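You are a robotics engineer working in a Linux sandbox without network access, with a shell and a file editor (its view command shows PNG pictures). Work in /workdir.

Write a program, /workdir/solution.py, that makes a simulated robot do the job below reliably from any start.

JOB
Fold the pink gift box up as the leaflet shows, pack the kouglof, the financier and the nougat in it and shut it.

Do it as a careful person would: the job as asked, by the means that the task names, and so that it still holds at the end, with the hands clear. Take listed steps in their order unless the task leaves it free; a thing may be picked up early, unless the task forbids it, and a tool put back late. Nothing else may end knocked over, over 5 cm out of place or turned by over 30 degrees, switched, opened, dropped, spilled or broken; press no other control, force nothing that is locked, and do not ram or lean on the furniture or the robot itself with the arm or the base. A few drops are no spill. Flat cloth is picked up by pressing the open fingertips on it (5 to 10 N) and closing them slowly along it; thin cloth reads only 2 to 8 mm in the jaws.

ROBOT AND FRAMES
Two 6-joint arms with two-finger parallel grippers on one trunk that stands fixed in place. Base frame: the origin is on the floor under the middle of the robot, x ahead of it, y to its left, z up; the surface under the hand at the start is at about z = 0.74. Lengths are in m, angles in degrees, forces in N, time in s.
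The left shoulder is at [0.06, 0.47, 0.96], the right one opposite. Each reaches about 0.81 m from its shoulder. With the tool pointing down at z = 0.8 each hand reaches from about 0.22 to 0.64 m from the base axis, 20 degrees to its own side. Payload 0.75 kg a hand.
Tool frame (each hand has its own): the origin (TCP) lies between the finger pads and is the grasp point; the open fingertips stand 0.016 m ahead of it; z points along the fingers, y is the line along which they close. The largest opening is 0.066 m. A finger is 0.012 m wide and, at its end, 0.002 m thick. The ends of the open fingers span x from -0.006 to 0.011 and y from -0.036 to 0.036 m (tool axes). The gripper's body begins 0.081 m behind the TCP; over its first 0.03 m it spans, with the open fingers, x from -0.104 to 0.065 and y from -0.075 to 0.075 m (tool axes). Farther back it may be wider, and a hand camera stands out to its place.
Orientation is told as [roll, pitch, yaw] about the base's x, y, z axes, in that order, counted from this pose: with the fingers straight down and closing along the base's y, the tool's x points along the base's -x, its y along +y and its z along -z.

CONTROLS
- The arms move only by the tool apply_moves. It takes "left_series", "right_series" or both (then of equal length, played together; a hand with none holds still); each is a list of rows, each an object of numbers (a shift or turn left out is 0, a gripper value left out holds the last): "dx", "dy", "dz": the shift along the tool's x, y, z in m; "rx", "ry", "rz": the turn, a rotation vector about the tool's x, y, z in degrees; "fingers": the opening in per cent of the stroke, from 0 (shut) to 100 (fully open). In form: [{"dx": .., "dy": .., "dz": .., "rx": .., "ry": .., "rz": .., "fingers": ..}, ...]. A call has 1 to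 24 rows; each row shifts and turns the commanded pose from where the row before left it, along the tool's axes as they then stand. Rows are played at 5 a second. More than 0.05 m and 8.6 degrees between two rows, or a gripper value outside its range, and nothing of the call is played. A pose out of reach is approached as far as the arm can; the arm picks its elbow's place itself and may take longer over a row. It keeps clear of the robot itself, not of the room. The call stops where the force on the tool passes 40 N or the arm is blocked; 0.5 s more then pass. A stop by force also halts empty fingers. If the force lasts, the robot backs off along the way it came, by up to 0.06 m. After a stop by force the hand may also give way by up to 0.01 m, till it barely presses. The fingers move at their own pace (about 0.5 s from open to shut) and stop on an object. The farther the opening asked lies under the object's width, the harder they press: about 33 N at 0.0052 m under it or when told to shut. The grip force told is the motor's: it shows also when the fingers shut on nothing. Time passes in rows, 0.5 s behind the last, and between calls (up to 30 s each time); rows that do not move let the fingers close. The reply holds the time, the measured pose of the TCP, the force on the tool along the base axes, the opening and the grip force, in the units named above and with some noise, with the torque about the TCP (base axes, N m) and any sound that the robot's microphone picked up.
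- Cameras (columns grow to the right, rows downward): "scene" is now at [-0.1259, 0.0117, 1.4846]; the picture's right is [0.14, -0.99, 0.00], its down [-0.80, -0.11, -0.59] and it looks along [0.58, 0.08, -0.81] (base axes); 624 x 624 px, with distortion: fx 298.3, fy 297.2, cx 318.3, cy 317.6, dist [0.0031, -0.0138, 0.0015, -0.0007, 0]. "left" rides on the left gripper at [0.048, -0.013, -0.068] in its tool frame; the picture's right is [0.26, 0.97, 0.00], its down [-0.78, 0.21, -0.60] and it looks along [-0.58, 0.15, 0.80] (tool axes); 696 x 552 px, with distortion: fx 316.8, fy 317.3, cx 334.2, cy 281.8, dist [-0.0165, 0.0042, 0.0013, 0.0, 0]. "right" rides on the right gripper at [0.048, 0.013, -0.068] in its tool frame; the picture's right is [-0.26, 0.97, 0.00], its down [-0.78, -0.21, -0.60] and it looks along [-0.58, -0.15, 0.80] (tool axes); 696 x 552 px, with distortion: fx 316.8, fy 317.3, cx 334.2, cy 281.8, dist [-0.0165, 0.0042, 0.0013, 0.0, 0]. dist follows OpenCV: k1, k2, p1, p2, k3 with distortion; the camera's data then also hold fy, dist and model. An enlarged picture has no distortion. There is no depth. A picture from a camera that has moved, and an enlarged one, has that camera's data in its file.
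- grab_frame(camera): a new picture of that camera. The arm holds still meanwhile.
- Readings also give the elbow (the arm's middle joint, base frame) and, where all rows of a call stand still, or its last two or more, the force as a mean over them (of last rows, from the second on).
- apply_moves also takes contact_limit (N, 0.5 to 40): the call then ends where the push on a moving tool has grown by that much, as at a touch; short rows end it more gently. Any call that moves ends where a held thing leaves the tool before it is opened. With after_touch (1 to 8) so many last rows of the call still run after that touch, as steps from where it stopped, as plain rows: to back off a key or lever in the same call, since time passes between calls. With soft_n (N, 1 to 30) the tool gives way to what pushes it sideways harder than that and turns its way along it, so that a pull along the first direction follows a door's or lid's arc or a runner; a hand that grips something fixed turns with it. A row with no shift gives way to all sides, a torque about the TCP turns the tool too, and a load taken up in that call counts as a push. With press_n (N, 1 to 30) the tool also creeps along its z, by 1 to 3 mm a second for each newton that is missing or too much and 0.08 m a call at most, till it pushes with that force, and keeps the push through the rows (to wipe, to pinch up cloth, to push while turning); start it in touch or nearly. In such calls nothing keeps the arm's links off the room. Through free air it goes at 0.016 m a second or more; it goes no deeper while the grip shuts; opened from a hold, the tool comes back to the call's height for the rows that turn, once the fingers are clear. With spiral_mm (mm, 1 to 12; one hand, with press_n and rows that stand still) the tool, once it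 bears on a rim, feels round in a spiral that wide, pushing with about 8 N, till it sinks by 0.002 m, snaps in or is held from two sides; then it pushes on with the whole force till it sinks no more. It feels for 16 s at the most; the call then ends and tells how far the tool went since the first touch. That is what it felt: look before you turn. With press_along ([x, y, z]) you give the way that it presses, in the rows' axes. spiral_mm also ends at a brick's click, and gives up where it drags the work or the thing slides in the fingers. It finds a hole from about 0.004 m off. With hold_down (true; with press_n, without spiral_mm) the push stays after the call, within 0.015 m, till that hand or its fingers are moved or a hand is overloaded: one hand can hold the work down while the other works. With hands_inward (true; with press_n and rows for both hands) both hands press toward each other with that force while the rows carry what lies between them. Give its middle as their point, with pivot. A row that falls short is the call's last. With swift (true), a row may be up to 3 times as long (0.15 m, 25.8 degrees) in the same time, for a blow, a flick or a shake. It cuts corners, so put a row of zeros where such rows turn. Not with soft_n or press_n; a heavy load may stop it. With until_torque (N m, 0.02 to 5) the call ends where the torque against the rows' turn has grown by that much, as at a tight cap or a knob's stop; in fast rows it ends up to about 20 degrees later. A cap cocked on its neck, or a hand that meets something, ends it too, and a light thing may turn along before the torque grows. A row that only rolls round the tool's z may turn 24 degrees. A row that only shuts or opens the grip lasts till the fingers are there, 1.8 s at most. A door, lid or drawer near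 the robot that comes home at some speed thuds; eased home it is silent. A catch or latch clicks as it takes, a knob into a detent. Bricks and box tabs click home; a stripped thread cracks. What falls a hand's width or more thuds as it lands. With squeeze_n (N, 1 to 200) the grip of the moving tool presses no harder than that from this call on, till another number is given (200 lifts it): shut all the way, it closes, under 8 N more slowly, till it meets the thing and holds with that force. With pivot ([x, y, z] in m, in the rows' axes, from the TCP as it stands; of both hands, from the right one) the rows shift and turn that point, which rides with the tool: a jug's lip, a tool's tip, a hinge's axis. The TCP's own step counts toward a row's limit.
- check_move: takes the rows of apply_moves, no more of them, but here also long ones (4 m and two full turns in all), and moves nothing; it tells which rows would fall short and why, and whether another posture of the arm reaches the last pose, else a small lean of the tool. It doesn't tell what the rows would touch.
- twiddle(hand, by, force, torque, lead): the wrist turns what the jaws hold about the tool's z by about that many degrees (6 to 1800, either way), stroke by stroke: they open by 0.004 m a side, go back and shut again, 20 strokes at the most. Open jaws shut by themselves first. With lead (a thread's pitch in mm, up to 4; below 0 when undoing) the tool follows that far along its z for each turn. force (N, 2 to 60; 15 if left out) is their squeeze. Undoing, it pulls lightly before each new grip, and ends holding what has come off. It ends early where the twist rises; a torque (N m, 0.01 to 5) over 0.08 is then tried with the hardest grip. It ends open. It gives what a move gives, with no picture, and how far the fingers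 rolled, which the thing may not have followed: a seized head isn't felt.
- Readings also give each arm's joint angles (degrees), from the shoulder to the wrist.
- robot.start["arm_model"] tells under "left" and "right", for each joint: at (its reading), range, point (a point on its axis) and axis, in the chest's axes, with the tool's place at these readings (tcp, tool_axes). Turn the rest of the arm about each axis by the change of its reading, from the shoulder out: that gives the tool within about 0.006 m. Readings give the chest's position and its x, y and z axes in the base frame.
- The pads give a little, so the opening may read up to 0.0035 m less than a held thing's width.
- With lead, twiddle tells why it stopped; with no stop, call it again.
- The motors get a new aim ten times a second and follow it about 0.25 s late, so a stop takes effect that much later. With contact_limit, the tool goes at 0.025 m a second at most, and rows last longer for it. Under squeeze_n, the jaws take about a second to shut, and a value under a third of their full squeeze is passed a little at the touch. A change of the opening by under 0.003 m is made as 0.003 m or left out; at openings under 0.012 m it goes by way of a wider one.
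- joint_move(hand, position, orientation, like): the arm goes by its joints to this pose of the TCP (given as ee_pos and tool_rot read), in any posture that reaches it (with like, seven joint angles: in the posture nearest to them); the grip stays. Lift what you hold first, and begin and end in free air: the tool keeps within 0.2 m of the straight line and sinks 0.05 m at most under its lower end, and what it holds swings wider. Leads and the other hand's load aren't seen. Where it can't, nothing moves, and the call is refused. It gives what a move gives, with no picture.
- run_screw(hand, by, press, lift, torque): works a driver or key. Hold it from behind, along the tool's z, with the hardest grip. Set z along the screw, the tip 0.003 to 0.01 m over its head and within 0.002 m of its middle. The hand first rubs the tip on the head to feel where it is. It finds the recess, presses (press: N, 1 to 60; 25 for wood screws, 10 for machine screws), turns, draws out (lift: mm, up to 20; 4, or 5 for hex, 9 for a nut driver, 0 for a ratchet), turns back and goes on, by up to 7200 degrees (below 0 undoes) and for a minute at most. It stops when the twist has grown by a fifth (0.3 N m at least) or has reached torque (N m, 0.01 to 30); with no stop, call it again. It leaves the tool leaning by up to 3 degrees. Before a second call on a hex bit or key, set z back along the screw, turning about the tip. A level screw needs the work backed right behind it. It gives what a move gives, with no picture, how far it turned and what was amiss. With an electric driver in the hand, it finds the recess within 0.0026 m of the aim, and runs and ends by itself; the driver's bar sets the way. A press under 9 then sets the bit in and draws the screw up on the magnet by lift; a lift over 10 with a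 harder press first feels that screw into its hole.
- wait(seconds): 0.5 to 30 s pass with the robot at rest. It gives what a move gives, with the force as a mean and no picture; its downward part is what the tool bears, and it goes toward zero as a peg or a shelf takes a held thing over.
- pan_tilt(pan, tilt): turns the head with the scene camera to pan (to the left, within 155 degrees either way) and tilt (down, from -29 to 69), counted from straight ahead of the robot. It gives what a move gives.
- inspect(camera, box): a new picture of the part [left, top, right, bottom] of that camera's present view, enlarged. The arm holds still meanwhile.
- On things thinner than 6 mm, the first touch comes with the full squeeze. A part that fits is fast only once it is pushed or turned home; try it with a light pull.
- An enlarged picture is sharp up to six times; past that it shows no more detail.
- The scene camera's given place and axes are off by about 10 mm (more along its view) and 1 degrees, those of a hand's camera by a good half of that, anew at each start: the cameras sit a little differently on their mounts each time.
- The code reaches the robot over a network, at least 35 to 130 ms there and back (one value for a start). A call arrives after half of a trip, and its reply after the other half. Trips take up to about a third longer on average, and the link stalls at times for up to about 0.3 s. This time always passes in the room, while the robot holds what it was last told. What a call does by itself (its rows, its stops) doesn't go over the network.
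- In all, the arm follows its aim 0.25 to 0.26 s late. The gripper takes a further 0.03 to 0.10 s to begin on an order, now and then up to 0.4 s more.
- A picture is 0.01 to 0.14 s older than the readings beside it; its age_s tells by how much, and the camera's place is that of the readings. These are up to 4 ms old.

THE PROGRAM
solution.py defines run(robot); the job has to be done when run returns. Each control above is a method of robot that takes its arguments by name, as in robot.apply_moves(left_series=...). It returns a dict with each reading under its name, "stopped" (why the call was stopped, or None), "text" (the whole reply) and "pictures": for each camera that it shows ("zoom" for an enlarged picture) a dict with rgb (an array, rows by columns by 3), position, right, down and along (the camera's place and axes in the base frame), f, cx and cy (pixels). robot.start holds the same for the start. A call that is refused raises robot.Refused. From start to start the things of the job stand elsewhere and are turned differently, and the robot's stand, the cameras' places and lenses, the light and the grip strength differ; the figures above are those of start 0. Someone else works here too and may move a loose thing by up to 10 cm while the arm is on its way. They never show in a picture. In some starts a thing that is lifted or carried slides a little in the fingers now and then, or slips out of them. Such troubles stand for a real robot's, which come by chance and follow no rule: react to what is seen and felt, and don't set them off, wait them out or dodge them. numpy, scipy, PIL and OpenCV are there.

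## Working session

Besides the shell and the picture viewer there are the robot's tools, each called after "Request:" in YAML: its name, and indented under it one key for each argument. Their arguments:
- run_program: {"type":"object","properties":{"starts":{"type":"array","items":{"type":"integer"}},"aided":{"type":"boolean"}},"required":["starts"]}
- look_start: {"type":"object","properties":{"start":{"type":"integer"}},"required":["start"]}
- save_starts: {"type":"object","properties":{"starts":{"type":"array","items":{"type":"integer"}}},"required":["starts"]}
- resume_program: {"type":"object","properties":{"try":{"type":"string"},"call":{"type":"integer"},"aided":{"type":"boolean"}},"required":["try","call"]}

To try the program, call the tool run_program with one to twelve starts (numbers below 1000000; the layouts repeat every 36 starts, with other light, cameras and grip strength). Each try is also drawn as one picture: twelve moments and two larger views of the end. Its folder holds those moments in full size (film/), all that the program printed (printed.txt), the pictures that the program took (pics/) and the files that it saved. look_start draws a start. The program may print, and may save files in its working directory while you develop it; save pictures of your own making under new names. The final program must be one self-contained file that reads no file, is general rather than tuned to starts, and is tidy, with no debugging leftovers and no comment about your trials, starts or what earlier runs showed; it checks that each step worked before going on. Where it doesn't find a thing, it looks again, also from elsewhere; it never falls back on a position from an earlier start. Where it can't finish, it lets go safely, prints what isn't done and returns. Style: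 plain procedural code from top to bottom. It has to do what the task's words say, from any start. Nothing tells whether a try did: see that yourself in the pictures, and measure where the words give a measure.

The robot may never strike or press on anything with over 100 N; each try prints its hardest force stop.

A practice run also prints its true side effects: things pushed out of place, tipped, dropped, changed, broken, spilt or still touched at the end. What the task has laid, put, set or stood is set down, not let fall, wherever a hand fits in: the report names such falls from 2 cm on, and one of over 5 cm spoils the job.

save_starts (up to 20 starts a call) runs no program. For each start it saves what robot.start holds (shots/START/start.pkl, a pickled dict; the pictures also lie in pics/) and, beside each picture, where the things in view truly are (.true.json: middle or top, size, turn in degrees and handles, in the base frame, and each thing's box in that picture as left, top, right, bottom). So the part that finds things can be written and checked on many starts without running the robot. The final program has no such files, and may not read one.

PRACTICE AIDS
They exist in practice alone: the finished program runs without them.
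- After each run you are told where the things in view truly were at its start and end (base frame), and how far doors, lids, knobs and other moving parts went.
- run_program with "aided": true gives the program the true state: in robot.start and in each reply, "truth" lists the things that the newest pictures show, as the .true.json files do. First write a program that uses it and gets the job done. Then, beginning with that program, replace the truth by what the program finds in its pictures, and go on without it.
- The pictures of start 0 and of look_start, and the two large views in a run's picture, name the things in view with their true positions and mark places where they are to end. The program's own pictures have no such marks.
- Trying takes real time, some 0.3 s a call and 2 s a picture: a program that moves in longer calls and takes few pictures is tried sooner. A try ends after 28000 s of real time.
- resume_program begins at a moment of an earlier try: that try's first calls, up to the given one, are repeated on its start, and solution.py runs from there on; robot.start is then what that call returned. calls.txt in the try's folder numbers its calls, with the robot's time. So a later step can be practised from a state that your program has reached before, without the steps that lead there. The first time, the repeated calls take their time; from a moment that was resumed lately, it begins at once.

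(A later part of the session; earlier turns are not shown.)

Request:
resume_program:
  try: "055_start8"
  call: 386
  aided: true

```text
start 8: the program ran to its end; ended at 637 s after 35 calls; force stops 0; side effects: wj parcel is still touched; wj parcel right inner is still touched; picture: runs/056_start8/film.png
truly, at the start (base frame, m): pink gift box middle [0.377, 0.146, 0.741], turned -91.0 degrees; kouglof middle [0.586, -0.151, 0.755], turned 110.0 degrees; pink gift box inside top [0.381, 0.146, 0.743], turned -91.0 degrees; financier middle [0.51, -0.178, 0.753], turned 110.0 degrees; nougat middle [0.435, -0.205, 0.754], turned 110.0 degrees; pink gift box front wall middle [0.297, 0.148, 0.741], turned to 0.0 degrees (shut 90.0, open 0.0); pink gift box right front ear middle [0.295, 0.021, 0.741], turned to -0.0 degrees (shut 90.0, open 0.0); pink gift box back wall middle [0.458, 0.145, 0.741], turned to -0.0 degrees (shut 90.0, open 0.0); pink gift box left front ear middle [0.3, 0.275, 0.741], turned to -0.0 degrees (shut 90.0, open 0.0); pink gift box right outer wall middle [0.374, 0.009, 0.741], turned to -0.0 degrees (shut 90.0, open 0.0); pink gift box right inner wall middle [0.373, -0.055, 0.741], turned to 0.0 degrees (shut 90.0, open 0.0); pink gift box left outer wall middle [0.38, 0.284, 0.741], turned to -0.0 degrees (shut 90.0, open 0.0); pink gift box right wall top middle [0.374, -0.023, 0.741], turned to -0.0 degrees (shut 90.0, open 0.0); pink gift box right back ear middle [0.454, 0.018, 0.741], turned to 0.0 degrees (shut 90.0, open 0.0); pink gift box left wall top middle [0.38, 0.316, 0.741], turned to -0.0 degrees (shut 90.0, open 0.0); pink gift box left back ear middle [0.458, 0.272, 0.741], turned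 to 0.0 degrees (shut 90.0, open 0.0)
truly, at the end (base frame, m): pink gift box middle [0.349, 0.126, 0.741], turned -101.0 degrees; kouglof middle [0.586, -0.151, 0.755], turned 110.0 degrees; pink gift box inside top [0.353, 0.125, 0.743], turned -101.0 degrees; financier middle [0.51, -0.178, 0.753], turned 110.0 degrees; nougat middle [0.435, -0.205, 0.754], turned 110.0 degrees; pink gift box right inner wall middle [0.328, 0.024, 0.804], turned to 67.3 degrees (shut 90.0, open 0.0); pink gift box right wall top middle [0.323, -0.004, 0.797], turned to 40.0 degrees (shut 90.0, open 0.0); pink gift box right outer wall middle [0.325, 0.007, 0.768], turned to 64.3 degrees (shut 90.0, open 0.0); pink gift box right front ear middle [0.29, 0.031, 0.775], turned to 91.9 degrees (shut 90.0, open 0.0); pink gift box right back ear middle [0.366, 0.014, 0.775], turned to 87.8 degrees (shut 90.0, open 0.0); pink gift box left outer wall middle [0.375, 0.26, 0.742], turned to 0.3 degrees (shut 90.0, open 0.0); pink gift box left front ear middle [0.31, 0.263, 0.766], turned to -12.7 degrees (shut 90.0, open 0.0); pink gift box front wall middle [0.289, 0.137, 0.769], turned to 71.2 degrees (shut 90.0, open 0.0); pink gift box left back ear middle [0.439, 0.236, 0.765], turned to -18.9 degrees (shut 90.0, open 0.0); pink gift box back wall middle [0.408, 0.114, 0.769], turned to 71.7 degrees (shut 90.0, open 0.0); pink gift box left wall top middle [0.382, 0.292, 0.742], turned to -0.2 degrees (shut 90.0, open 0.0)
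truly, parts that move: pink gift box front wall turns from 90 (shut) to 0 (open) degrees: 0 at the start, 0 to 79.1 on the way, 71.2 at the end; pink gift box right front ear turns from 90 (shut) to 0 (open) degrees: -0 at the start, -0 to 147.5 on the way, 91.9 at the end; pink gift box back wall turns from 90 (shut) to 0 (open) degrees: -0 at the start, -0 to 78 on the way, 71.7 at the end; pink gift box left front ear turns from 90 (shut) to 0 (open) degrees: -0 at the start, -13.5 to -0 on the way, -12.7 at the end; pink gift box right outer wall turns from 90 (shut) to 0 (open) degrees: -0 at the start, -0 to 103 on the way, 64.3 at the end; pink gift box right inner wall turns from 90 (shut) to 0 (open) degrees: 0 at the start, 0 to 128.6 on the way, 67.3 at the end; pink gift box left outer wall turns from 90 (shut) to 0 (open) degrees: -0 at the start, -0 to 0.3 on the way, 0.3 at the end; pink gift box right wall top turns from 90 (shut) to 0 (open) degrees: -0 at the start, -0 to 69.3 on the way, 40 at the end
 top tip 2.5 61.5 F 0.7 -1.7 g 0.0/20N a [89.5, 24.5, 71.6, 89.9, 89.3, 79.1, 77.6] (348 126 -101)
 top tip -1.1 63.9 F 5.2 3.5 g 0.0/21N a [90.6, 25.8, 71.6, 90.9, 90.8, 79.1, 77.6] (348 126 -101)
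 top tip -4.6 63.7 F 4.9 10.4 g 0.0/20N a [93.1, 36.3, 71.6, 106.0, 103.9, 79.1, 77.6] (348 126 -101)
 top tip -6.5 62.2 F 3.3 16.0 g 0.0/20N a [93.2, 59.1, 66.8, 107.1, 104.3, 79.1, 77.5] (348 126 -101)
 top tip -6.3 61.7 F 2.6 21.4 g 0.0/20N a [93.0, 67.4, 56.6, 105.2, 103.7, 79.1, 77.5] (348 126 -101)
 held tip -6.2 61.6 F 3.3 21.5 g 0.0/21N a [92.8, 69.3, 55.0, 103.9, 103.4, 79.1, 78.0] (348 126 -101)
#404  (348 126 -101.0) front 79, back 78, lid -25, flap 14, lfe -14, lbe -21, li 20, rfe 91, rbe 84, ro 53, rt 40, ri 61
MARK top call 404 clock 614.2 real 116
 240 tip -10.0 50.0 F 4.2 15.7 g 26.0/3N a [102.8, 50.7, 52.4, 144.2, 147.5, 71.0, 71.6] (349 126 -101)
 18 tip -10.6 52.5 F -3.7 14.5 g 23.9/14N a [102.6, 37.8, 66.4, 142.1, 147.3, 69.5, 71.7] (349 126 -101)
 shut tip -6.4 55.3 F -9.2 13.3 g 23.0/14N a [97.9, 32.3, 73.0, 134.0, 123.4, 64.6, 71.8] (349 126 -101)
 down tip -6.7 55.1 F -3.8 25.7 g 23.0/14N a [98.5, 31.9, 73.6, 134.9, 126.1, 65.4, 71.7] (349 126 -101)
 down tip -8.0 54.5 F -7.1 29.9 g 23.1/14N a [100.2, 31.8, 73.6, 137.7, 134.9, 67.4, 71.7] (349 126 -101)
 down tip -9.5 52.9 F -7.6 33.8 g 23.4/15N a [102.0, 32.8, 72.7, 141.2, 144.4, 70.2, 71.7] (349 126 -101)
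#421  (349 126 -101.0) front 71, back 72, lid -25, flap 14, lfe -13, lbe -19, li 20, rfe 92, rbe 88, ro 64, rt 40, ri 67
MARK rolled call 421 clock 637.0 real 166
```

```bash
cd /workdir; ls; ls src; wc -l src/*.py; cat src/a_base.py
```

```text
__pycache__
dev
pics
runs
shots
solution.py
src
start0
a_base.py
b_see.py
c_cal.py
chk.py
cz_room.py
d_ops.py
dbg.py
dry.py
e_fold.py
fmap.py
lay.py
mk.sh
o1.py
o2.py
o3.py
o4.py
o5.py
o6.py
off.py
remark.py
t1.py
t10.py
t11.py
t12.py
t13.py
t14.py
t2.py
t3.py
t4.py
t5.py
t6.py
t7.py
t8.py
t9.py
  299 src/a_base.py
  261 src/b_see.py
  111 src/c_cal.py
   36 src/chk.py
   87 src/cz_room.py
  110 src/d_ops.py
   75 src/dbg.py
   37 src/dry.py
  224 src/e_fold.py
   37 src/fmap.py
   22 src/lay.py
   13 src/o1.py
   27 src/o2.py
   12 src/o3.py
    9 src/o4.py
    9 src/o5.py
    6 src/o6.py
    4 src/off.py
   16 src/remark.py
   17 src/t1.py
   34 src/t10.py
   20 src/t11.py
   10 src/t12.py
   10 src/t13.py
    7 src/t14.py
   39 src/t2.py
   25 src/t3.py
   45 src/t4.py
   35 src/t5.py
   27 src/t6.py
   29 src/t7.py
   17 src/t8.py
   29 src/t9.py
 1739 total
"""Fold the pink gift box, pack the three cakes in it and shut it.

Lengths are in mm, angles in degrees, forces in N.  A pose is a pair: the point
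midway between the fingertips, and the tool's axes as the columns of a matrix.
The box frame has u to the right along the box, v toward the lid and z up.
"""
import itertools
import math
import re
from types import SimpleNamespace

import cv2
import numpy as np
from scipy.optimize import least_squares
from scipy.spatial.transform import Rotation

X, Y, Z = np.eye(3)
HANDS = {"left": 1, "right": -1}
TABLE = 740.0
CARD = 3.0

state = SimpleNamespace(carrying=False)


class Trouble(Exception):
    """A step did not go as planned."""


# ---------------------------------------------------------------- geometry

def vec(*values):
    return np.array(values, float)


def unit(v):
    return np.asarray(v, float) / np.linalg.norm(v)


def sin(angle):
    return math.sin(math.radians(angle))


def cos(angle):
    return math.cos(math.radians(angle))


def wrap(angle, period=360):
    return (angle + period / 2) % period - period / 2


def turn(axis, angle):
    """Rotation about a unit axis."""
    return cv2.Rodrigues(np.asarray(axis, float) * math.radians(angle))[0]


def rotation_vector(matrix):
    return Rotation.from_matrix(matrix).as_rotvec(degrees=True)


def tool_axes(shaft, closing):
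    """Tool axes for a hand that stands along `shaft` from its tips and closes along `closing`."""
    z = -unit(shaft)
    y = unit(closing - z * (closing @ z))
    return np.column_stack([np.cross(y, z), y, z])


def direction(azimuth, tilt):
    """Unit vector that leans by `tilt` from the vertical toward `azimuth`."""
    return vec(sin(tilt) * cos(azimuth), sin(tilt) * sin(azimuth), cos(tilt))


# ---------------------------------------------------------------- arm model

UPPER_ARM, ELBOW_SET, FOREARM = math.hypot(300, 60), math.degrees(math.atan2(60, 300)), 300.0
WRIST_TO_TIPS = vec(3.5, 0, 215.7)
TCP_TO_TIPS = vec(3.5, 0, 16)
FLANGE = np.array([[0, 0, 1.0], [0, 1, 0], [-1, 0, 0]])
TOOL_DOWN = np.diag([-1.0, 1, -1])
JOINT_LOW = vec(-170, -100, 8, -165, 4, -172)
JOINT_HIGH = vec(170, 68, 172, 165, 123, 172)
STIFFNESS = vec(1500, 5300, 3500, 1000, 1200, 500)  # N mm per degree
FRICTION = vec(0.2, 0.5, 0.4, 0.15, 0.1, 0.3)       # degrees by which a moving joint trails
OPEN = 66.0


def shoulder(hand):
    return vec(60, 470 * HANDS[hand], 960)


def chain(hand, q):
    """Pose of the tool, and a point on and the direction of each joint's axis."""
    side, base = HANDS[hand], shoulder(hand)
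    waist = turn(Z, -side * q[0])
    elbow = base + waist @ turn(Y, q[1] + ELBOW_SET) @ Z * UPPER_ARM
    forearm = waist @ turn(Y, q[1] + q[2] - 90)
    wrist = elbow + forearm[:, 0] * FOREARM
    rolled = forearm @ turn(X, -side * q[3])
    bent = rolled @ turn(Y, q[4])
    axes = bent @ turn(X, -side * q[5]) @ FLANGE
    pivots = np.array([base, base, elbow, wrist, wrist, wrist])
    lines = np.array([-side * Z, waist[:, 1], waist[:, 1], -side * forearm[:, 0], rolled[:, 1], -side * bent[:, 0]])
    return (wrist + axes @ WRIST_TO_TIPS, axes), pivots, lines


def forward(hand, q):
    return chain(hand, q)[0]


def inverse(hand, pose):
    """Joint angles for a pose; NaN where the arm is too short."""
    side = HANDS[hand]
    wrist = pose[0] - pose[1] @ WRIST_TO_TIPS - shoulder(hand)
    cosine = (wrist @ wrist - UPPER_ARM ** 2 - FOREARM ** 2) / (2 * UPPER_ARM * FOREARM)
    if cosine > 1:
        return np.full(6, np.nan)
    azimuth, bend = math.degrees(math.atan2(wrist[1], wrist[0])), math.degrees(math.acos(cosine))
    lean = math.degrees(math.atan2(math.hypot(*wrist[:2]), wrist[2])
                        - math.atan2(FOREARM * sin(bend), UPPER_ARM + FOREARM * cosine))
    m = (turn(Z, azimuth) @ turn(Y, lean + bend - 90)).T @ pose[1] @ FLANGE.T
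    roll, pitch, spin = np.degrees([math.atan2(m[1, 0], -m[2, 0]), math.acos(np.clip(m[0, 0], -1, 1)),
                                    math.atan2(m[0, 1], m[0, 2])])
    return vec(-side * azimuth, lean - ELBOW_SET, bend + ELBOW_SET, -side * roll, pitch, -side * spin)


def reachable(hand, pose, margin=0.0):
    q = inverse(hand, pose) - state.arms[hand].offset
    return bool(np.all((q > JOINT_LOW + margin) & (q < JOINT_HIGH - margin)))


# ---------------------------------------------------------------- motion

def call(name, **arguments):
    reply = getattr(state.robot, name)(**arguments)
    if "left_ee_pos" in reply:
        state.reading = reply
    return reply


def read_pose(hand):
    axes = Rotation.from_euler("xyz", state.reading[hand + "_tool_rot"], degrees=True).as_matrix() @ TOOL_DOWN
    return 1000 * np.array(state.reading[hand + "_ee_pos"]) + axes @ TCP_TO_TIPS, axes


def read_joints(hand):
    return inverse(hand, read_pose(hand))


def actual(hand):
    """Where the tool really is: the readings corrected by the calibration."""
    return forward(hand, read_joints(hand) + state.arms[hand].offset)


def force(hand):
    return np.array(state.reading[hand + "_ft_force"])


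def gap(hand):
    return 1000 * state.reading[hand + "_finger_gap"]


def new_arm(hand):
    """offset: true minus read joint angles; sag: read minus commanded; way: each joint's last direction."""
    return SimpleNamespace(offset=np.zeros(6), sag=np.zeros(6), way=np.zeros(6), command=read_pose(hand),
                           aim=read_pose(hand), joints=read_joints(hand), push=np.zeros(3), opening=OPEN)


def key(point, axes, opening=None, push=(0, 0, 0)):
    """A waypoint: a pose, the opening there, and the force that the tips are to exert there."""
    return SimpleNamespace(pose=(np.asarray(point, float), axes), opening=opening, push=np.asarray(push, float))


def between(a, b, share):
    twist = rotation_vector(a[1].T @ b[1])
    return a[0] + (b[0] - a[0]) * share, a[1] @ turn(twist, share)


def distance(a, b, step, angle):
    """The number of rows that it takes from pose a to pose b."""
    return max(np.linalg.norm(b[0] - a[0]) / step, np.linalg.norm(rotation_vector(a[1].T @ b[1])) / angle)


def interpolate(hand, keys, step, angle):
    arm = state.arms[hand]
    last, rows = key(*arm.aim, arm.opening, arm.push), []
    for k in keys:
        opening = last.opening if k.opening is None else k.opening
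        count = max(1, math.ceil(max(distance(last.pose, k.pose, step, angle), abs(opening - last.opening) / 25,
                                     np.linalg.norm(k.push - last.push) / 5) - 1e-6))
        for share in np.arange(1, count + 1) / count:
            rows.append(key(*between(last.pose, k.pose, share), last.opening + (opening - last.opening) * share,
                            last.push + (k.push - last.push) * share))
        last = rows[-1]
    return rows


def compensate(hand, row):
    """The pose to command so that the soft, sticky joints come to this row and exert its force."""
    arm = state.arms[hand]
    if not reachable(hand, row.pose):
        raise Trouble("the %s arm does not reach %s" % (hand, np.round(row.pose[0])))
    q = inverse(hand, row.pose)
    _, pivots, lines = chain(hand, q)
    give = np.cross(lines, row.pose[0] - pivots) @ row.push / STIFFNESS
    change = q - arm.joints + give - getattr(arm, "give", 0)
    arm.way = np.clip(arm.way + change / 0.06, -1, 1)
    arm.joints, arm.give, arm.aim, arm.push, arm.opening = q, give, row.pose, row.push, row.opening
    return forward(hand, q - arm.offset - arm.sag + arm.way * FRICTION + give)


def series(hand, commands):
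    arm, rows = state.arms[hand], []
    for (point, axes), opening in commands:
        start, frame = arm.command
        shift = frame.T @ (point - start - (axes - frame) @ TCP_TO_TIPS) / 1000
        values = [*shift, *rotation_vector(frame.T @ axes), np.clip(100 * opening / OPEN, 0, 100)]
        rows.append(dict(zip(("dx", "dy", "dz", "rx", "ry", "rz", "fingers"), map(float, values))))
        arm.command = point, axes
    return rows


def in_short_steps(commands):
    """The commands, each a pose and an opening for each hand, with more between those that lie too far apart."""
    last, result = {hand: state.arms[hand].command for hand in commands[0]}, []
    for command in commands:
        parts = max(1, math.ceil(max(distance(last[hand], pose, 46, 8.2) for hand, (pose, _) in command.items())))
        result += [{hand: (between(last[hand], pose, part / parts), opening) for hand, (pose, opening) in command.items()}
                   for part in range(1, parts + 1)]
        last = {hand: pose for hand, (pose, _) in command.items()}
    return result


def resume_from_here(hand):
    arm = state.arms[hand]
    arm.command, arm.aim, arm.push, arm.give = read_pose(hand), actual(hand), np.zeros(3), 0
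    arm.joints, arm.way = inverse(hand, arm.aim), np.zeros(6)


def play(paths, **options):
    """Play rows, given for one hand or both, in calls of at most 24."""
    for hand, rows in paths.items():
        for row in rows:
            if not reachable(hand, row.pose):
                raise Trouble("the %s arm does not reach %s" % (hand, np.round(row.pose[0])))
    queue = [{hand: (compensate(hand, row), row.opening) for hand, rows in paths.items() for row in rows[i:i + 1] or rows[-1:]}
             for i in range(max(map(len, paths.values())))]
    while queue:
        queue = in_short_steps(queue)
        idle = {hand: (arm.command, arm.opening) for hand, arm in state.arms.items()}
        rows = {hand + "_series": series(hand, [command[hand] for command in queue[:24]]) for hand in queue[0]}
        stopped = call("apply_moves", **rows, **options)["stopped"]
        if not stopped:
            queue = queue[24:]
            continue
        row = re.search(r"row (\d+).*held thing left", stopped)
        if state.carrying or not row:
            for hand in HANDS:
                resume_from_here(hand)
            raise Trouble("a move was stopped: " + stopped)
        # Card that slides off a finger is no mishap: both hands take up their commands again.
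        for hand, arm in state.arms.items():
            arm.command = read_pose(hand)
        queue = [{**idle, **command} for command in queue[int(row.group(1)) - 1:]]


def move(hand, *keys, step=30.0, angle=7.0, **options):
    """Go through waypoints on straight lines, by at most `step` and `angle` a row."""
    play({hand: interpolate(hand, keys, step, angle)}, **options)


def joint_rows(hand, first, last):
    """Rows that go from one waypoint to another by the joints, which is safe from the wrist's limits."""
    start, end = inverse(hand, first.pose), inverse(hand, last.pose)
    probes = [forward(hand, start + (end - start) * share) for share in np.linspace(0, 1, 9)]
    count = math.ceil(8 * max(distance(a, b, 36, 7.2) for a, b in zip(probes, probes[1:])) - 1e-3)
    opening = state.arms[hand].opening if last.opening is None else last.opening
    return [key(*forward(hand, start + (end - start) * i / count), opening) for i in range(1, count + 1)]


def here(hand):
    arm = state.arms[hand]
    return key(*arm.aim, arm.opening)


def swing(hand, goal):
    if not reachable(hand, goal.pose):
        raise Trouble("the %s arm does not reach %s" % (hand, np.round(goal.pose[0])))
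    return joint_rows(hand, here(hand), goal) or [goal]


def settle(hand, tolerance=1.2):
    """In free air: learn how the joints sag here, and make up for it."""
    arm = state.arms[hand]
    for _ in range(3):
        if np.linalg.norm(actual(hand)[0] - arm.aim[0]) < tolerance:
            return
        reached = read_joints(hand) + arm.offset
        arm.sag = arm.sag + reached - arm.joints
        arm.joints = reached
        play({hand: [key(*arm.aim, arm.opening)] * 2})
```

```bash
cd /workdir/src; cat b_see.py; cat cz_room.py
```

```text
# ---------------------------------------------------------------- box model

def panel_table():
    """Each panel's parent, a point on its hinge, the way it points and its outline, on the flat blank."""
    def mirrored(half):
        return half + [(-u, v) for u, v in reversed(half)]

    panels = {
        "floor": (None, (0, 0), (0, 1), mirrored([(108.2, -51.5), (108.2, 51.5)])),
        "front": ("floor", (0, -51.5), (0, -1),
                  mirrored([(4, -98.6), (9, -102.5), (11, -108.8), (105.3, -108.8), (105.3, -51.5)])),
        "back": ("floor", (0, 51.5), (0, 1), mirrored([(105.3, 51.5), (105.3, 109.3)])),
        "lid": ("back", (0, 109.3), (0, 1), mirrored([(97.3, 109.3), (97.3, 209)])),
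        "flap": ("lid", (0, 209), (0, 1),
                 mirrored([(92.2, 209), (92.2, 238), (89.5, 249), (82, 257.5), (70, 260.8)])),
    }
    ear = [(105.3, 54.3), (148.5, 54.3), (152.5, 58), (152.5, 91), (127.3, 105.2), (105.3, 106.7)]
    wing = [(97.3, 111.5), (105, 113), (117, 119.5), (130, 132.5), (145.7, 154.5), (145.7, 185.5), (97.3, 202)]
    for side, s in (("left", -1), ("right", 1)):
        for name, parent, hinge, outline in (
                ("front ear", "front", 105.3, [(u, -v) for u, v in reversed(ear)]),
                ("back ear", "back", 105.3, ear),
                ("wing", "lid", 97.3, wing),
                ("outer", "floor", 108.2, [(108.2, -52.5), (166.3, -52.5), (166.3, 52.5), (108.2, 52.5)]),
                ("top", side + " outer", 166.3, [(166.3, -48.5), (173.2, -48.5), (173.2, 48.5), (166.3, 48.5)]),
                ("inner", side + " top", 173.2, [(173.2, -48.3), (229, -46), (229, -9.5), (231.5, -9.5),
                                                 (231.5, 9.5), (229, 9.5), (229, 46), (173.2, 48.3)])):
            panels[side + " " + name] = (parent, (s * hinge, 0), (s, 0), [(s * u, v) for u, v in outline[::s]])
    return {name: SimpleNamespace(parent=parent, hinge=vec(*hinge, CARD / 2), outward=vec(*outward, 0),
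                                  outline=np.array([(u, v, CARD / 2) for u, v in outline]))
            for name, (parent, hinge, outward, outline) in panels.items()}


PANELS = panel_table()
HINGES = list(PANELS)[1:]


def placements(box):
    """For each panel, the rotation and shift that take it from the flat blank into the room."""
    placed = {"floor": (turn(Z, box["yaw"]), vec(box["x"], box["y"], TABLE))}
    for name in HINGES:
        panel = PANELS[name]
        axes, shift = placed[panel.parent]
        fold = turn(vec(panel.outward[1], -panel.outward[0], 0), box[name])
        placed[name] = axes @ fold, shift + axes @ (panel.hinge - fold @ panel.hinge)
    return placed


def flat_box(x, y, yaw):
    return {"x": x, "y": y, "yaw": yaw, **dict.fromkeys(HINGES, 0.0)}


def corners(box):
    return [PANELS[name].outline @ axes.T + shift for name, (axes, shift) in placements(box).items()]


def at(u, v, z):
    """A point of the box frame, in the room."""
    return vec(state.box["x"], state.box["y"], TABLE) + along(u, v, z)


def along(u, v, z):
    """A direction of the box frame, in the room."""
    return turn(Z, state.box["yaw"]) @ vec(u, v, z)


def border_samples(spacing=5.0):
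    """Points on the panels' borders: their panel's number, place and direction on the flat blank."""
    samples = []
    for number, panel in enumerate(PANELS.values()):
        for a, b in zip(panel.outline, np.roll(panel.outline, -1, axis=0)):
            count = int(np.linalg.norm(b - a) / spacing)
            samples += [(number, *(a + (b - a) * (i + 0.5) / count), *unit(b - a)) for i in range(count)]
    samples = np.array(samples)
    return samples[:, 0].astype(int), samples[:, 1:4], samples[:, 4:]


BORDER_PANEL, BORDER_POINT, BORDER_WAY = border_samples()


def border(box, eye, chosen=slice(None)):
    """Border points on the faces that look toward `eye`, and the border's direction at each."""
    placed = placements(box).values()
    axes = np.array([p[0] for p in placed])[BORDER_PANEL[chosen]]
    points = np.einsum("nij,nj->ni", axes, BORDER_POINT[chosen]) + np.array([p[1] for p in placed])[BORDER_PANEL[chosen]]
    facing = np.sign(np.sum((eye - points) * axes[:, :, 2], axis=1, keepdims=True))
    return points + axes[:, :, 2] * facing * CARD / 2, np.einsum("nij,nj->ni", axes, BORDER_WAY[chosen])


# ---------------------------------------------------------------- pictures

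def as_view(picture, camera):
    """A picture with its lens and told place; for a hand's camera also its place in the tool."""
    left, _, right = np.linalg.svd(np.array([picture["right"], picture["down"], picture["along"]]).T)
    rgb = cv2.GaussianBlur(picture["rgb"].astype(np.float32), (0, 0), 0.7)
    view = SimpleNamespace(camera=camera, rgb=rgb, told=(1000 * np.array(picture["position"]), left @ right),
                           focal=vec(picture["f"], picture.get("fy", picture["f"])),
                           centre=vec(picture["cx"], picture["cy"]), dist=picture.get("dist", [0] * 5))
    if camera in HANDS:
        point, axes = read_pose(camera)
        view.joints = read_joints(camera)
        view.told = axes.T @ (view.told[0] - point), axes.T @ view.told[1]
    view.pose = camera_pose(view)
    return view


def camera_pose(view, mount=None, offset=None):
    mount = state.mounts[view.camera] if mount is None else mount
    point, axes = view.told[0] + view.told[1] @ mount[3:], view.told[1] @ turn(mount[:3], 1)
    if view.camera not in HANDS:
        return point, axes
    tips, tool = forward(view.camera, view.joints + (state.arms[view.camera].offset if offset is None else offset))
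    return tips + tool @ point, tool @ axes


def project(view, points, pose=None):
    origin, axes = pose or view.pose
    local = (points - origin) @ axes
    x, y = np.moveaxis(np.clip(local[..., :2] / np.maximum(local[..., 2:], 1), -1.8, 1.8), -1, 0)
    k1, k2, p1, p2, k3 = view.dist
    r2 = np.minimum(x * x + y * y, 2.4)
    gain = 1 + k1 * r2 + k2 * r2 ** 2 + k3 * r2 ** 3
    return view.centre + view.focal * np.stack([x * gain + 2 * p1 * x * y + p2 * (r2 + 2 * x * x),
                                                y * gain + p1 * (r2 + 2 * y * y) + 2 * p2 * x * y], -1)


def sample(image, pixels):
    pixels = pixels.astype(np.float32)
    return cv2.remap(image, pixels[..., 0], pixels[..., 1], cv2.INTER_LINEAR, borderMode=cv2.BORDER_CONSTANT)


def photograph(camera):
    return as_view(call("grab_frame", camera=camera)["pictures"][camera], camera)


def close_up(points, margin=25):
    """An enlarged picture of the head camera that holds these points."""
    pixels = project(state.overview, np.asarray(points))
    low, high = pixels.min(0), pixels.max(0)
    size = state.overview.rgb.shape[0]
    half = int(min(max(52, (high - low).max() / 2 + margin / 3), size / 2 - 1))
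    u, v = np.clip((low + high) / 2, half, size - half).astype(int).tolist()
    reply = call("inspect", camera="scene", box=[u - half, v - half, u + half, v + half])
    return as_view(reply["pictures"]["zoom"], "scene")


def blueness(rgb):
    return np.log((rgb[..., 2] + 8) / (rgb[..., 1] + 8))


def pink_score(rgb):
    """+1 on the card's pink, -1 on wood and gold, 0 on what is dark or grey."""
    redness = np.log((rgb[..., 0] + 8) / (rgb[..., 1] + 8))
    blue, lit = blueness(rgb), rgb[..., 0] > 105
    needed = 0.085 * np.clip((255 - rgb[..., 1]) / 35, 0.2, 1)
    pink = lit & (blue > -0.085) & (redness > needed) & (redness + blue > needed * 1.15)
    return pink.astype(np.float32) - (lit & (blue < -0.1))


def silhouette(outlines, shape):
    mask = np.zeros(shape[:2], np.uint8)
    for outline in outlines:
        cv2.fillPoly(mask, [np.round(outline * 8).astype(np.int32)], 1, shift=3)
    return mask


def search(view, box, reach, turns, cell=4.0):
    """The shift and turn on the table that lay the box's silhouette best on the pink in a picture."""
    eye, size = view.pose[0], int(310 / cell)
    span = int(reach / cell) + size
    grid = np.arange(-span, span + 1) * cell
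    gx, gy = np.meshgrid(box["x"] + grid, box["y"] + grid)
    score = pink_score(sample(view.rgb, project(view, np.dstack([gx, gy, np.full_like(gx, TABLE + CARD)]))))
    found = []
    for yaw in box["yaw"] + np.asarray(turns):
        shadows = [eye[:2] + (c[:, :2] - eye[:2]) * (eye[2] - TABLE - CARD) / (eye[2] - c[:, 2:])
                   for c in corners({**box, "yaw": yaw})]
        inside = silhouette([(s - (box["x"], box["y"])) / cell + size for s in shadows], (2 * size + 1,) * 2)
        around = cv2.dilate(inside, np.ones((13, 13), np.uint8))
        template = 2 * inside.astype(np.float32) - around
        _, best, _, (i, j) = cv2.minMaxLoc(cv2.matchTemplate(score, template, cv2.TM_CCORR))
        found.append((best / around.sum(), grid[i + size], grid[j + size], yaw))
    quality, dx, dy, yaw = max(found)
    return {**box, "x": box["x"] + dx, "y": box["y"] + dy, "yaw": yaw}, quality


def find_edges(view, box, reach, pose=None):
    """Where the pink ends near the box's predicted silhouette: sample numbers, pixels and normals."""
    pose = pose or view.pose
    points, ways = border(box, pose[0])
    pixels = project(view, points, pose)
    tangent = project(view, points + ways, pose) - pixels
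    normals = tangent[:, ::-1] * (1, -1) / (np.linalg.norm(tangent, axis=1, keepdims=True) + 1e-9)
    outlines = [np.linspace(c, np.roll(c, -1, axis=0), 4, endpoint=False, axis=1).reshape(-1, 3) for c in corners(box)]
    mask = silhouette([project(view, o, pose) for o in outlines], view.rgb.shape)
    scale = view.focal[0] / np.maximum((points - pose[0]) @ pose[1][:, 2], 40)[:, None]

    def covered(millimetres):
        return sample(mask, (pixels + normals * scale * millimetres)[None])[0] > 0

    normals *= np.where(covered(3) & ~covered(-3), -1, 1)[:, None]
    free = covered(-3) & ~covered(3) & ~covered(6)
    steps = np.arange(-reach - 4, reach + 4.1, 0.5)
    colours = sample(view.rgb, pixels[:, None] + normals[:, None] * steps[:, None])
    blue, score = blueness(colours), pink_score(colours)
    valid = (score[:, :-16] > 0) & (colours[:, 16:, 0] > 100) & (blue[:, :-16] - blue[:, 16:] > 0.045)
    strength = np.where(valid, colours[:, 6:-10, 2] - colours[:, 10:-6, 2] + 60 * (blue[:, 5:-11] - blue[:, 11:-5]), 0)
    weights = np.maximum(strength - 0.75 * strength.max(1, keepdims=True), 0)
    weights *= np.abs(np.arange(weights.shape[1]) - strength.argmax(1)[:, None]) < 4
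    chosen = np.flatnonzero(free & (strength.max(1) > 7))
    shift = weights[chosen] @ steps[8:-8] / weights[chosen].sum(1)
    return chosen, pixels[chosen] + normals[chosen] * shift[:, None], normals[chosen]


def edge_errors(view, box, edges, pose=None):
    pose = pose or view.pose
    chosen, pixels, normals = edges
    return np.sum((project(view, border(box, pose[0], chosen)[0], pose) - pixels) * normals, axis=1)


def robust_fit(errors, spread, noise):
    """Parameters, near zero by `spread`, that make the errors small; outliers count little."""
    def residuals(x):
        e = errors(x * spread) / noise
        return np.r_[np.sign(e) * np.sqrt(np.log1p(e * e)), x]

    return least_squares(residuals, np.zeros(len(spread)), diff_step=None, max_nfev=15, xtol=1e-4).x * spread


def fit_box(view, box, spreads, reaches=(16, 8, 4, 3)):
    """Fit the named entries of the box to a picture; also tell which border samples agree."""
    names, spread, start = list(spreads), vec(*spreads.values()), dict(box)
    for reach in reaches:
        edges = find_edges(view, box, reach)
        if len(edges[0]) < 12:
            return start, []

        def changed(x):
            return {**start, **{name: start[name] + d for name, d in zip(names, x)}}

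        box = changed(robust_fit(lambda x: edge_errors(view, changed(x), edges), spread, max(1.0, reach / 4)))
    return box, edges[0][np.abs(edge_errors(view, box, edges)) < 1.5]


def fit_camera(view, box, reaches):
    """The camera's pose as the flat blank's outline tells it, and the edges that tell so."""
    pose = view.pose
    for reach in reaches:
        edges = find_edges(view, box, reach, pose)
        if len(edges[0]) < 30:
            return None

        def changed(x, start=pose):
            return start[0] + x[3:], start[1] @ turn(x[:3], 1)

        pose = changed(robust_fit(lambda x: edge_errors(view, box, edges, changed(x)), vec(3, 3, 3, 15, 15, 15),
                                  max(0.7, reach / 5)))
    good = np.abs(edge_errors(view, box, edges, pose)) < 1.5
    return tuple(part[good] for part in edges) if good.sum() > max(30, 0.6 * len(good)) else None


# ---------------------------------------------------------------- room for the hands

HAND_BLOCKS = np.array([((-34, -75, -116), (27, 75, -97)), ((-108, -21, -151), (-34, 21, -112)),
                        ((28, -23, -100), (66, 23, -60)), ((-35, -35, -250), (35, 35, -116)),
                        ((-25, -30, -97), (22, 30, -60))], float)
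HAND_POINTS = np.concatenate([list(itertools.product(*[np.linspace(a, b, 2 + int((b - a) / 22)) for a, b in zip(*block)]))
                              for block in HAND_BLOCKS] + [[(0, 0, -depth) for depth in range(20, 60, 10)]])
PLATFORM = vec(170, 833)  # the front and the top of the robot's stand


def panel_points(number, panel, spacing=9):
    outline = panel.outline[:, :2].astype(np.float32)
    grid = itertools.product(*[np.arange(low + 4, high, spacing) for low, high in zip(outline.min(0), outline.max(0))])
    inside = [(u, v, CARD / 2) for u, v in grid if cv2.pointPolygonTest(outline, (float(u), float(v)), False) > 0]
    return np.array(inside + list(BORDER_POINT[BORDER_PANEL == number]))


PANEL_POINTS = {name: panel_points(number, panel) for number, (name, panel) in enumerate(PANELS.items())}


def box_points(folds=None, ignore=()):
    placed = placements({**state.box, **(folds or {})})
    return np.concatenate([PANEL_POINTS[name] @ axes.T + shift for name, (axes, shift) in placed.items()
                           if name not in ignore])


def hand_points(pose):
    return pose[0] + HAND_POINTS @ pose[1].T


def distance_to_hand(waypoint, points, tips=0):
    """How near the points come to the hand, leaving out the fingers' last `tips` mm."""
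    local = (points - waypoint.pose[0]) @ waypoint.pose[1]
    depth, opening = -local[:, 2], OPEN if waypoint.opening is None else waypoint.opening
    taper = np.clip(depth, 0, 71)
    fingers = np.column_stack([np.abs(local[:, 0] + taper / 20) - TIP_HALF_WIDTH - 0.31 * taper,
                               np.abs(np.abs(local[:, 1]) - opening / 2 - 1 - taper / 5) - 1 - taper / 5,
                               np.maximum(tips - depth, depth - 97)])
    outside = np.concatenate([np.maximum(HAND_BLOCKS[:4, :1] - local, local - HAND_BLOCKS[:4, 1:]), [fingers]])
    return np.min(np.linalg.norm(np.maximum(outside, 0), axis=2) + np.minimum(outside.max(2), 0))


def margins(hand, waypoint, cloud, tips):
    """What is left to the joints' limits and to all that the hand might hit; 15 is ample."""
    q = np.nan_to_num(inverse(hand, waypoint.pose) - state.arms[hand].offset, nan=-200)
    body = hand_points(waypoint.pose)
    other = hand_points(state.arms["left" if hand == "right" else "right"].aim)
    return np.r_[np.minimum(q - JOINT_LOW, JOINT_HIGH - q) * (1, 2, 1, 1, 1, 1),
                 np.maximum(body[:, 0] - PLATFORM[0], body[:, 2] - PLATFORM[1]).min() - 8,
                 body[:, 2].min() - TABLE - 5,
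                 distance_to_hand(waypoint, np.concatenate([other, state.obstacles])) - 12,
                 distance_to_hand(waypoint, cloud, tips) * 1.2]


def strain(hand, waypoints, cloud, tips=22):
    """Zero for waypoints with ample room; it grows as they come near a limit or a thing."""
    least = np.min([margins(hand, waypoint, cloud, tips) for waypoint in waypoints], axis=0)
    return np.sum(np.maximum(15 - least, 0) ** 2) + 1000 * np.any(least[:6] < 0)


def easiest(hand, plan, *choices, ignore=(), folds=None):
    """The choices for which plan(*choices) gives the waypoints with the most room; earlier ones are preferred."""
    cloud = box_points(folds, ignore)
    options = list(itertools.product(*choices))
    strains = [strain(hand, plan(*option), cloud) + 8 * rank / len(options) for rank, option in enumerate(options)]
    best = options[int(np.argmin(strains))]
    note(hand, best, np.min([margins(hand, k, cloud, 22) for k in plan(*best)], axis=0))
    return best


def travel(hand, goal):
    """Go to a waypoint through free air, over whatever is in the way."""
    start, cloud, routes = here(hand), box_points(), []
    for rise, toward in ((0, 0), (0, 40), (40, 0), (50, 50), (100, 0), (100, 100), (150, 60), (170, 170), (230, 0)):
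        top = max(start.pose[0][2], goal.pose[0][2]) + rise
        ends = [key(k.pose[0] + Z * (top - k.pose[0][2]) * (rise > 0) + vec(-0.3, 0.4 * HANDS[hand], 0) * toward
                    * (k.pose[0][0] > 300), k.pose[1], goal.opening) for k in (start, goal)]
        if all(reachable(hand, k.pose) for k in (*ends, goal)):
            rows = [row for a, b in zip([start] + ends, ends + [goal]) for row in joint_rows(hand, a, b)]
            routes.append((strain(hand, rows, cloud, 0) + 2 * len(rows), len(routes), rows))
    if not routes:
        raise Trouble("the %s arm does not reach %s" % (hand, np.round(goal.pose[0])))
    rows = min(routes)[2]
    note(hand, ("travel", min(routes)[1]), np.min([margins(hand, k, cloud, 0) for k in rows], axis=0))
    play({hand: rows})
```

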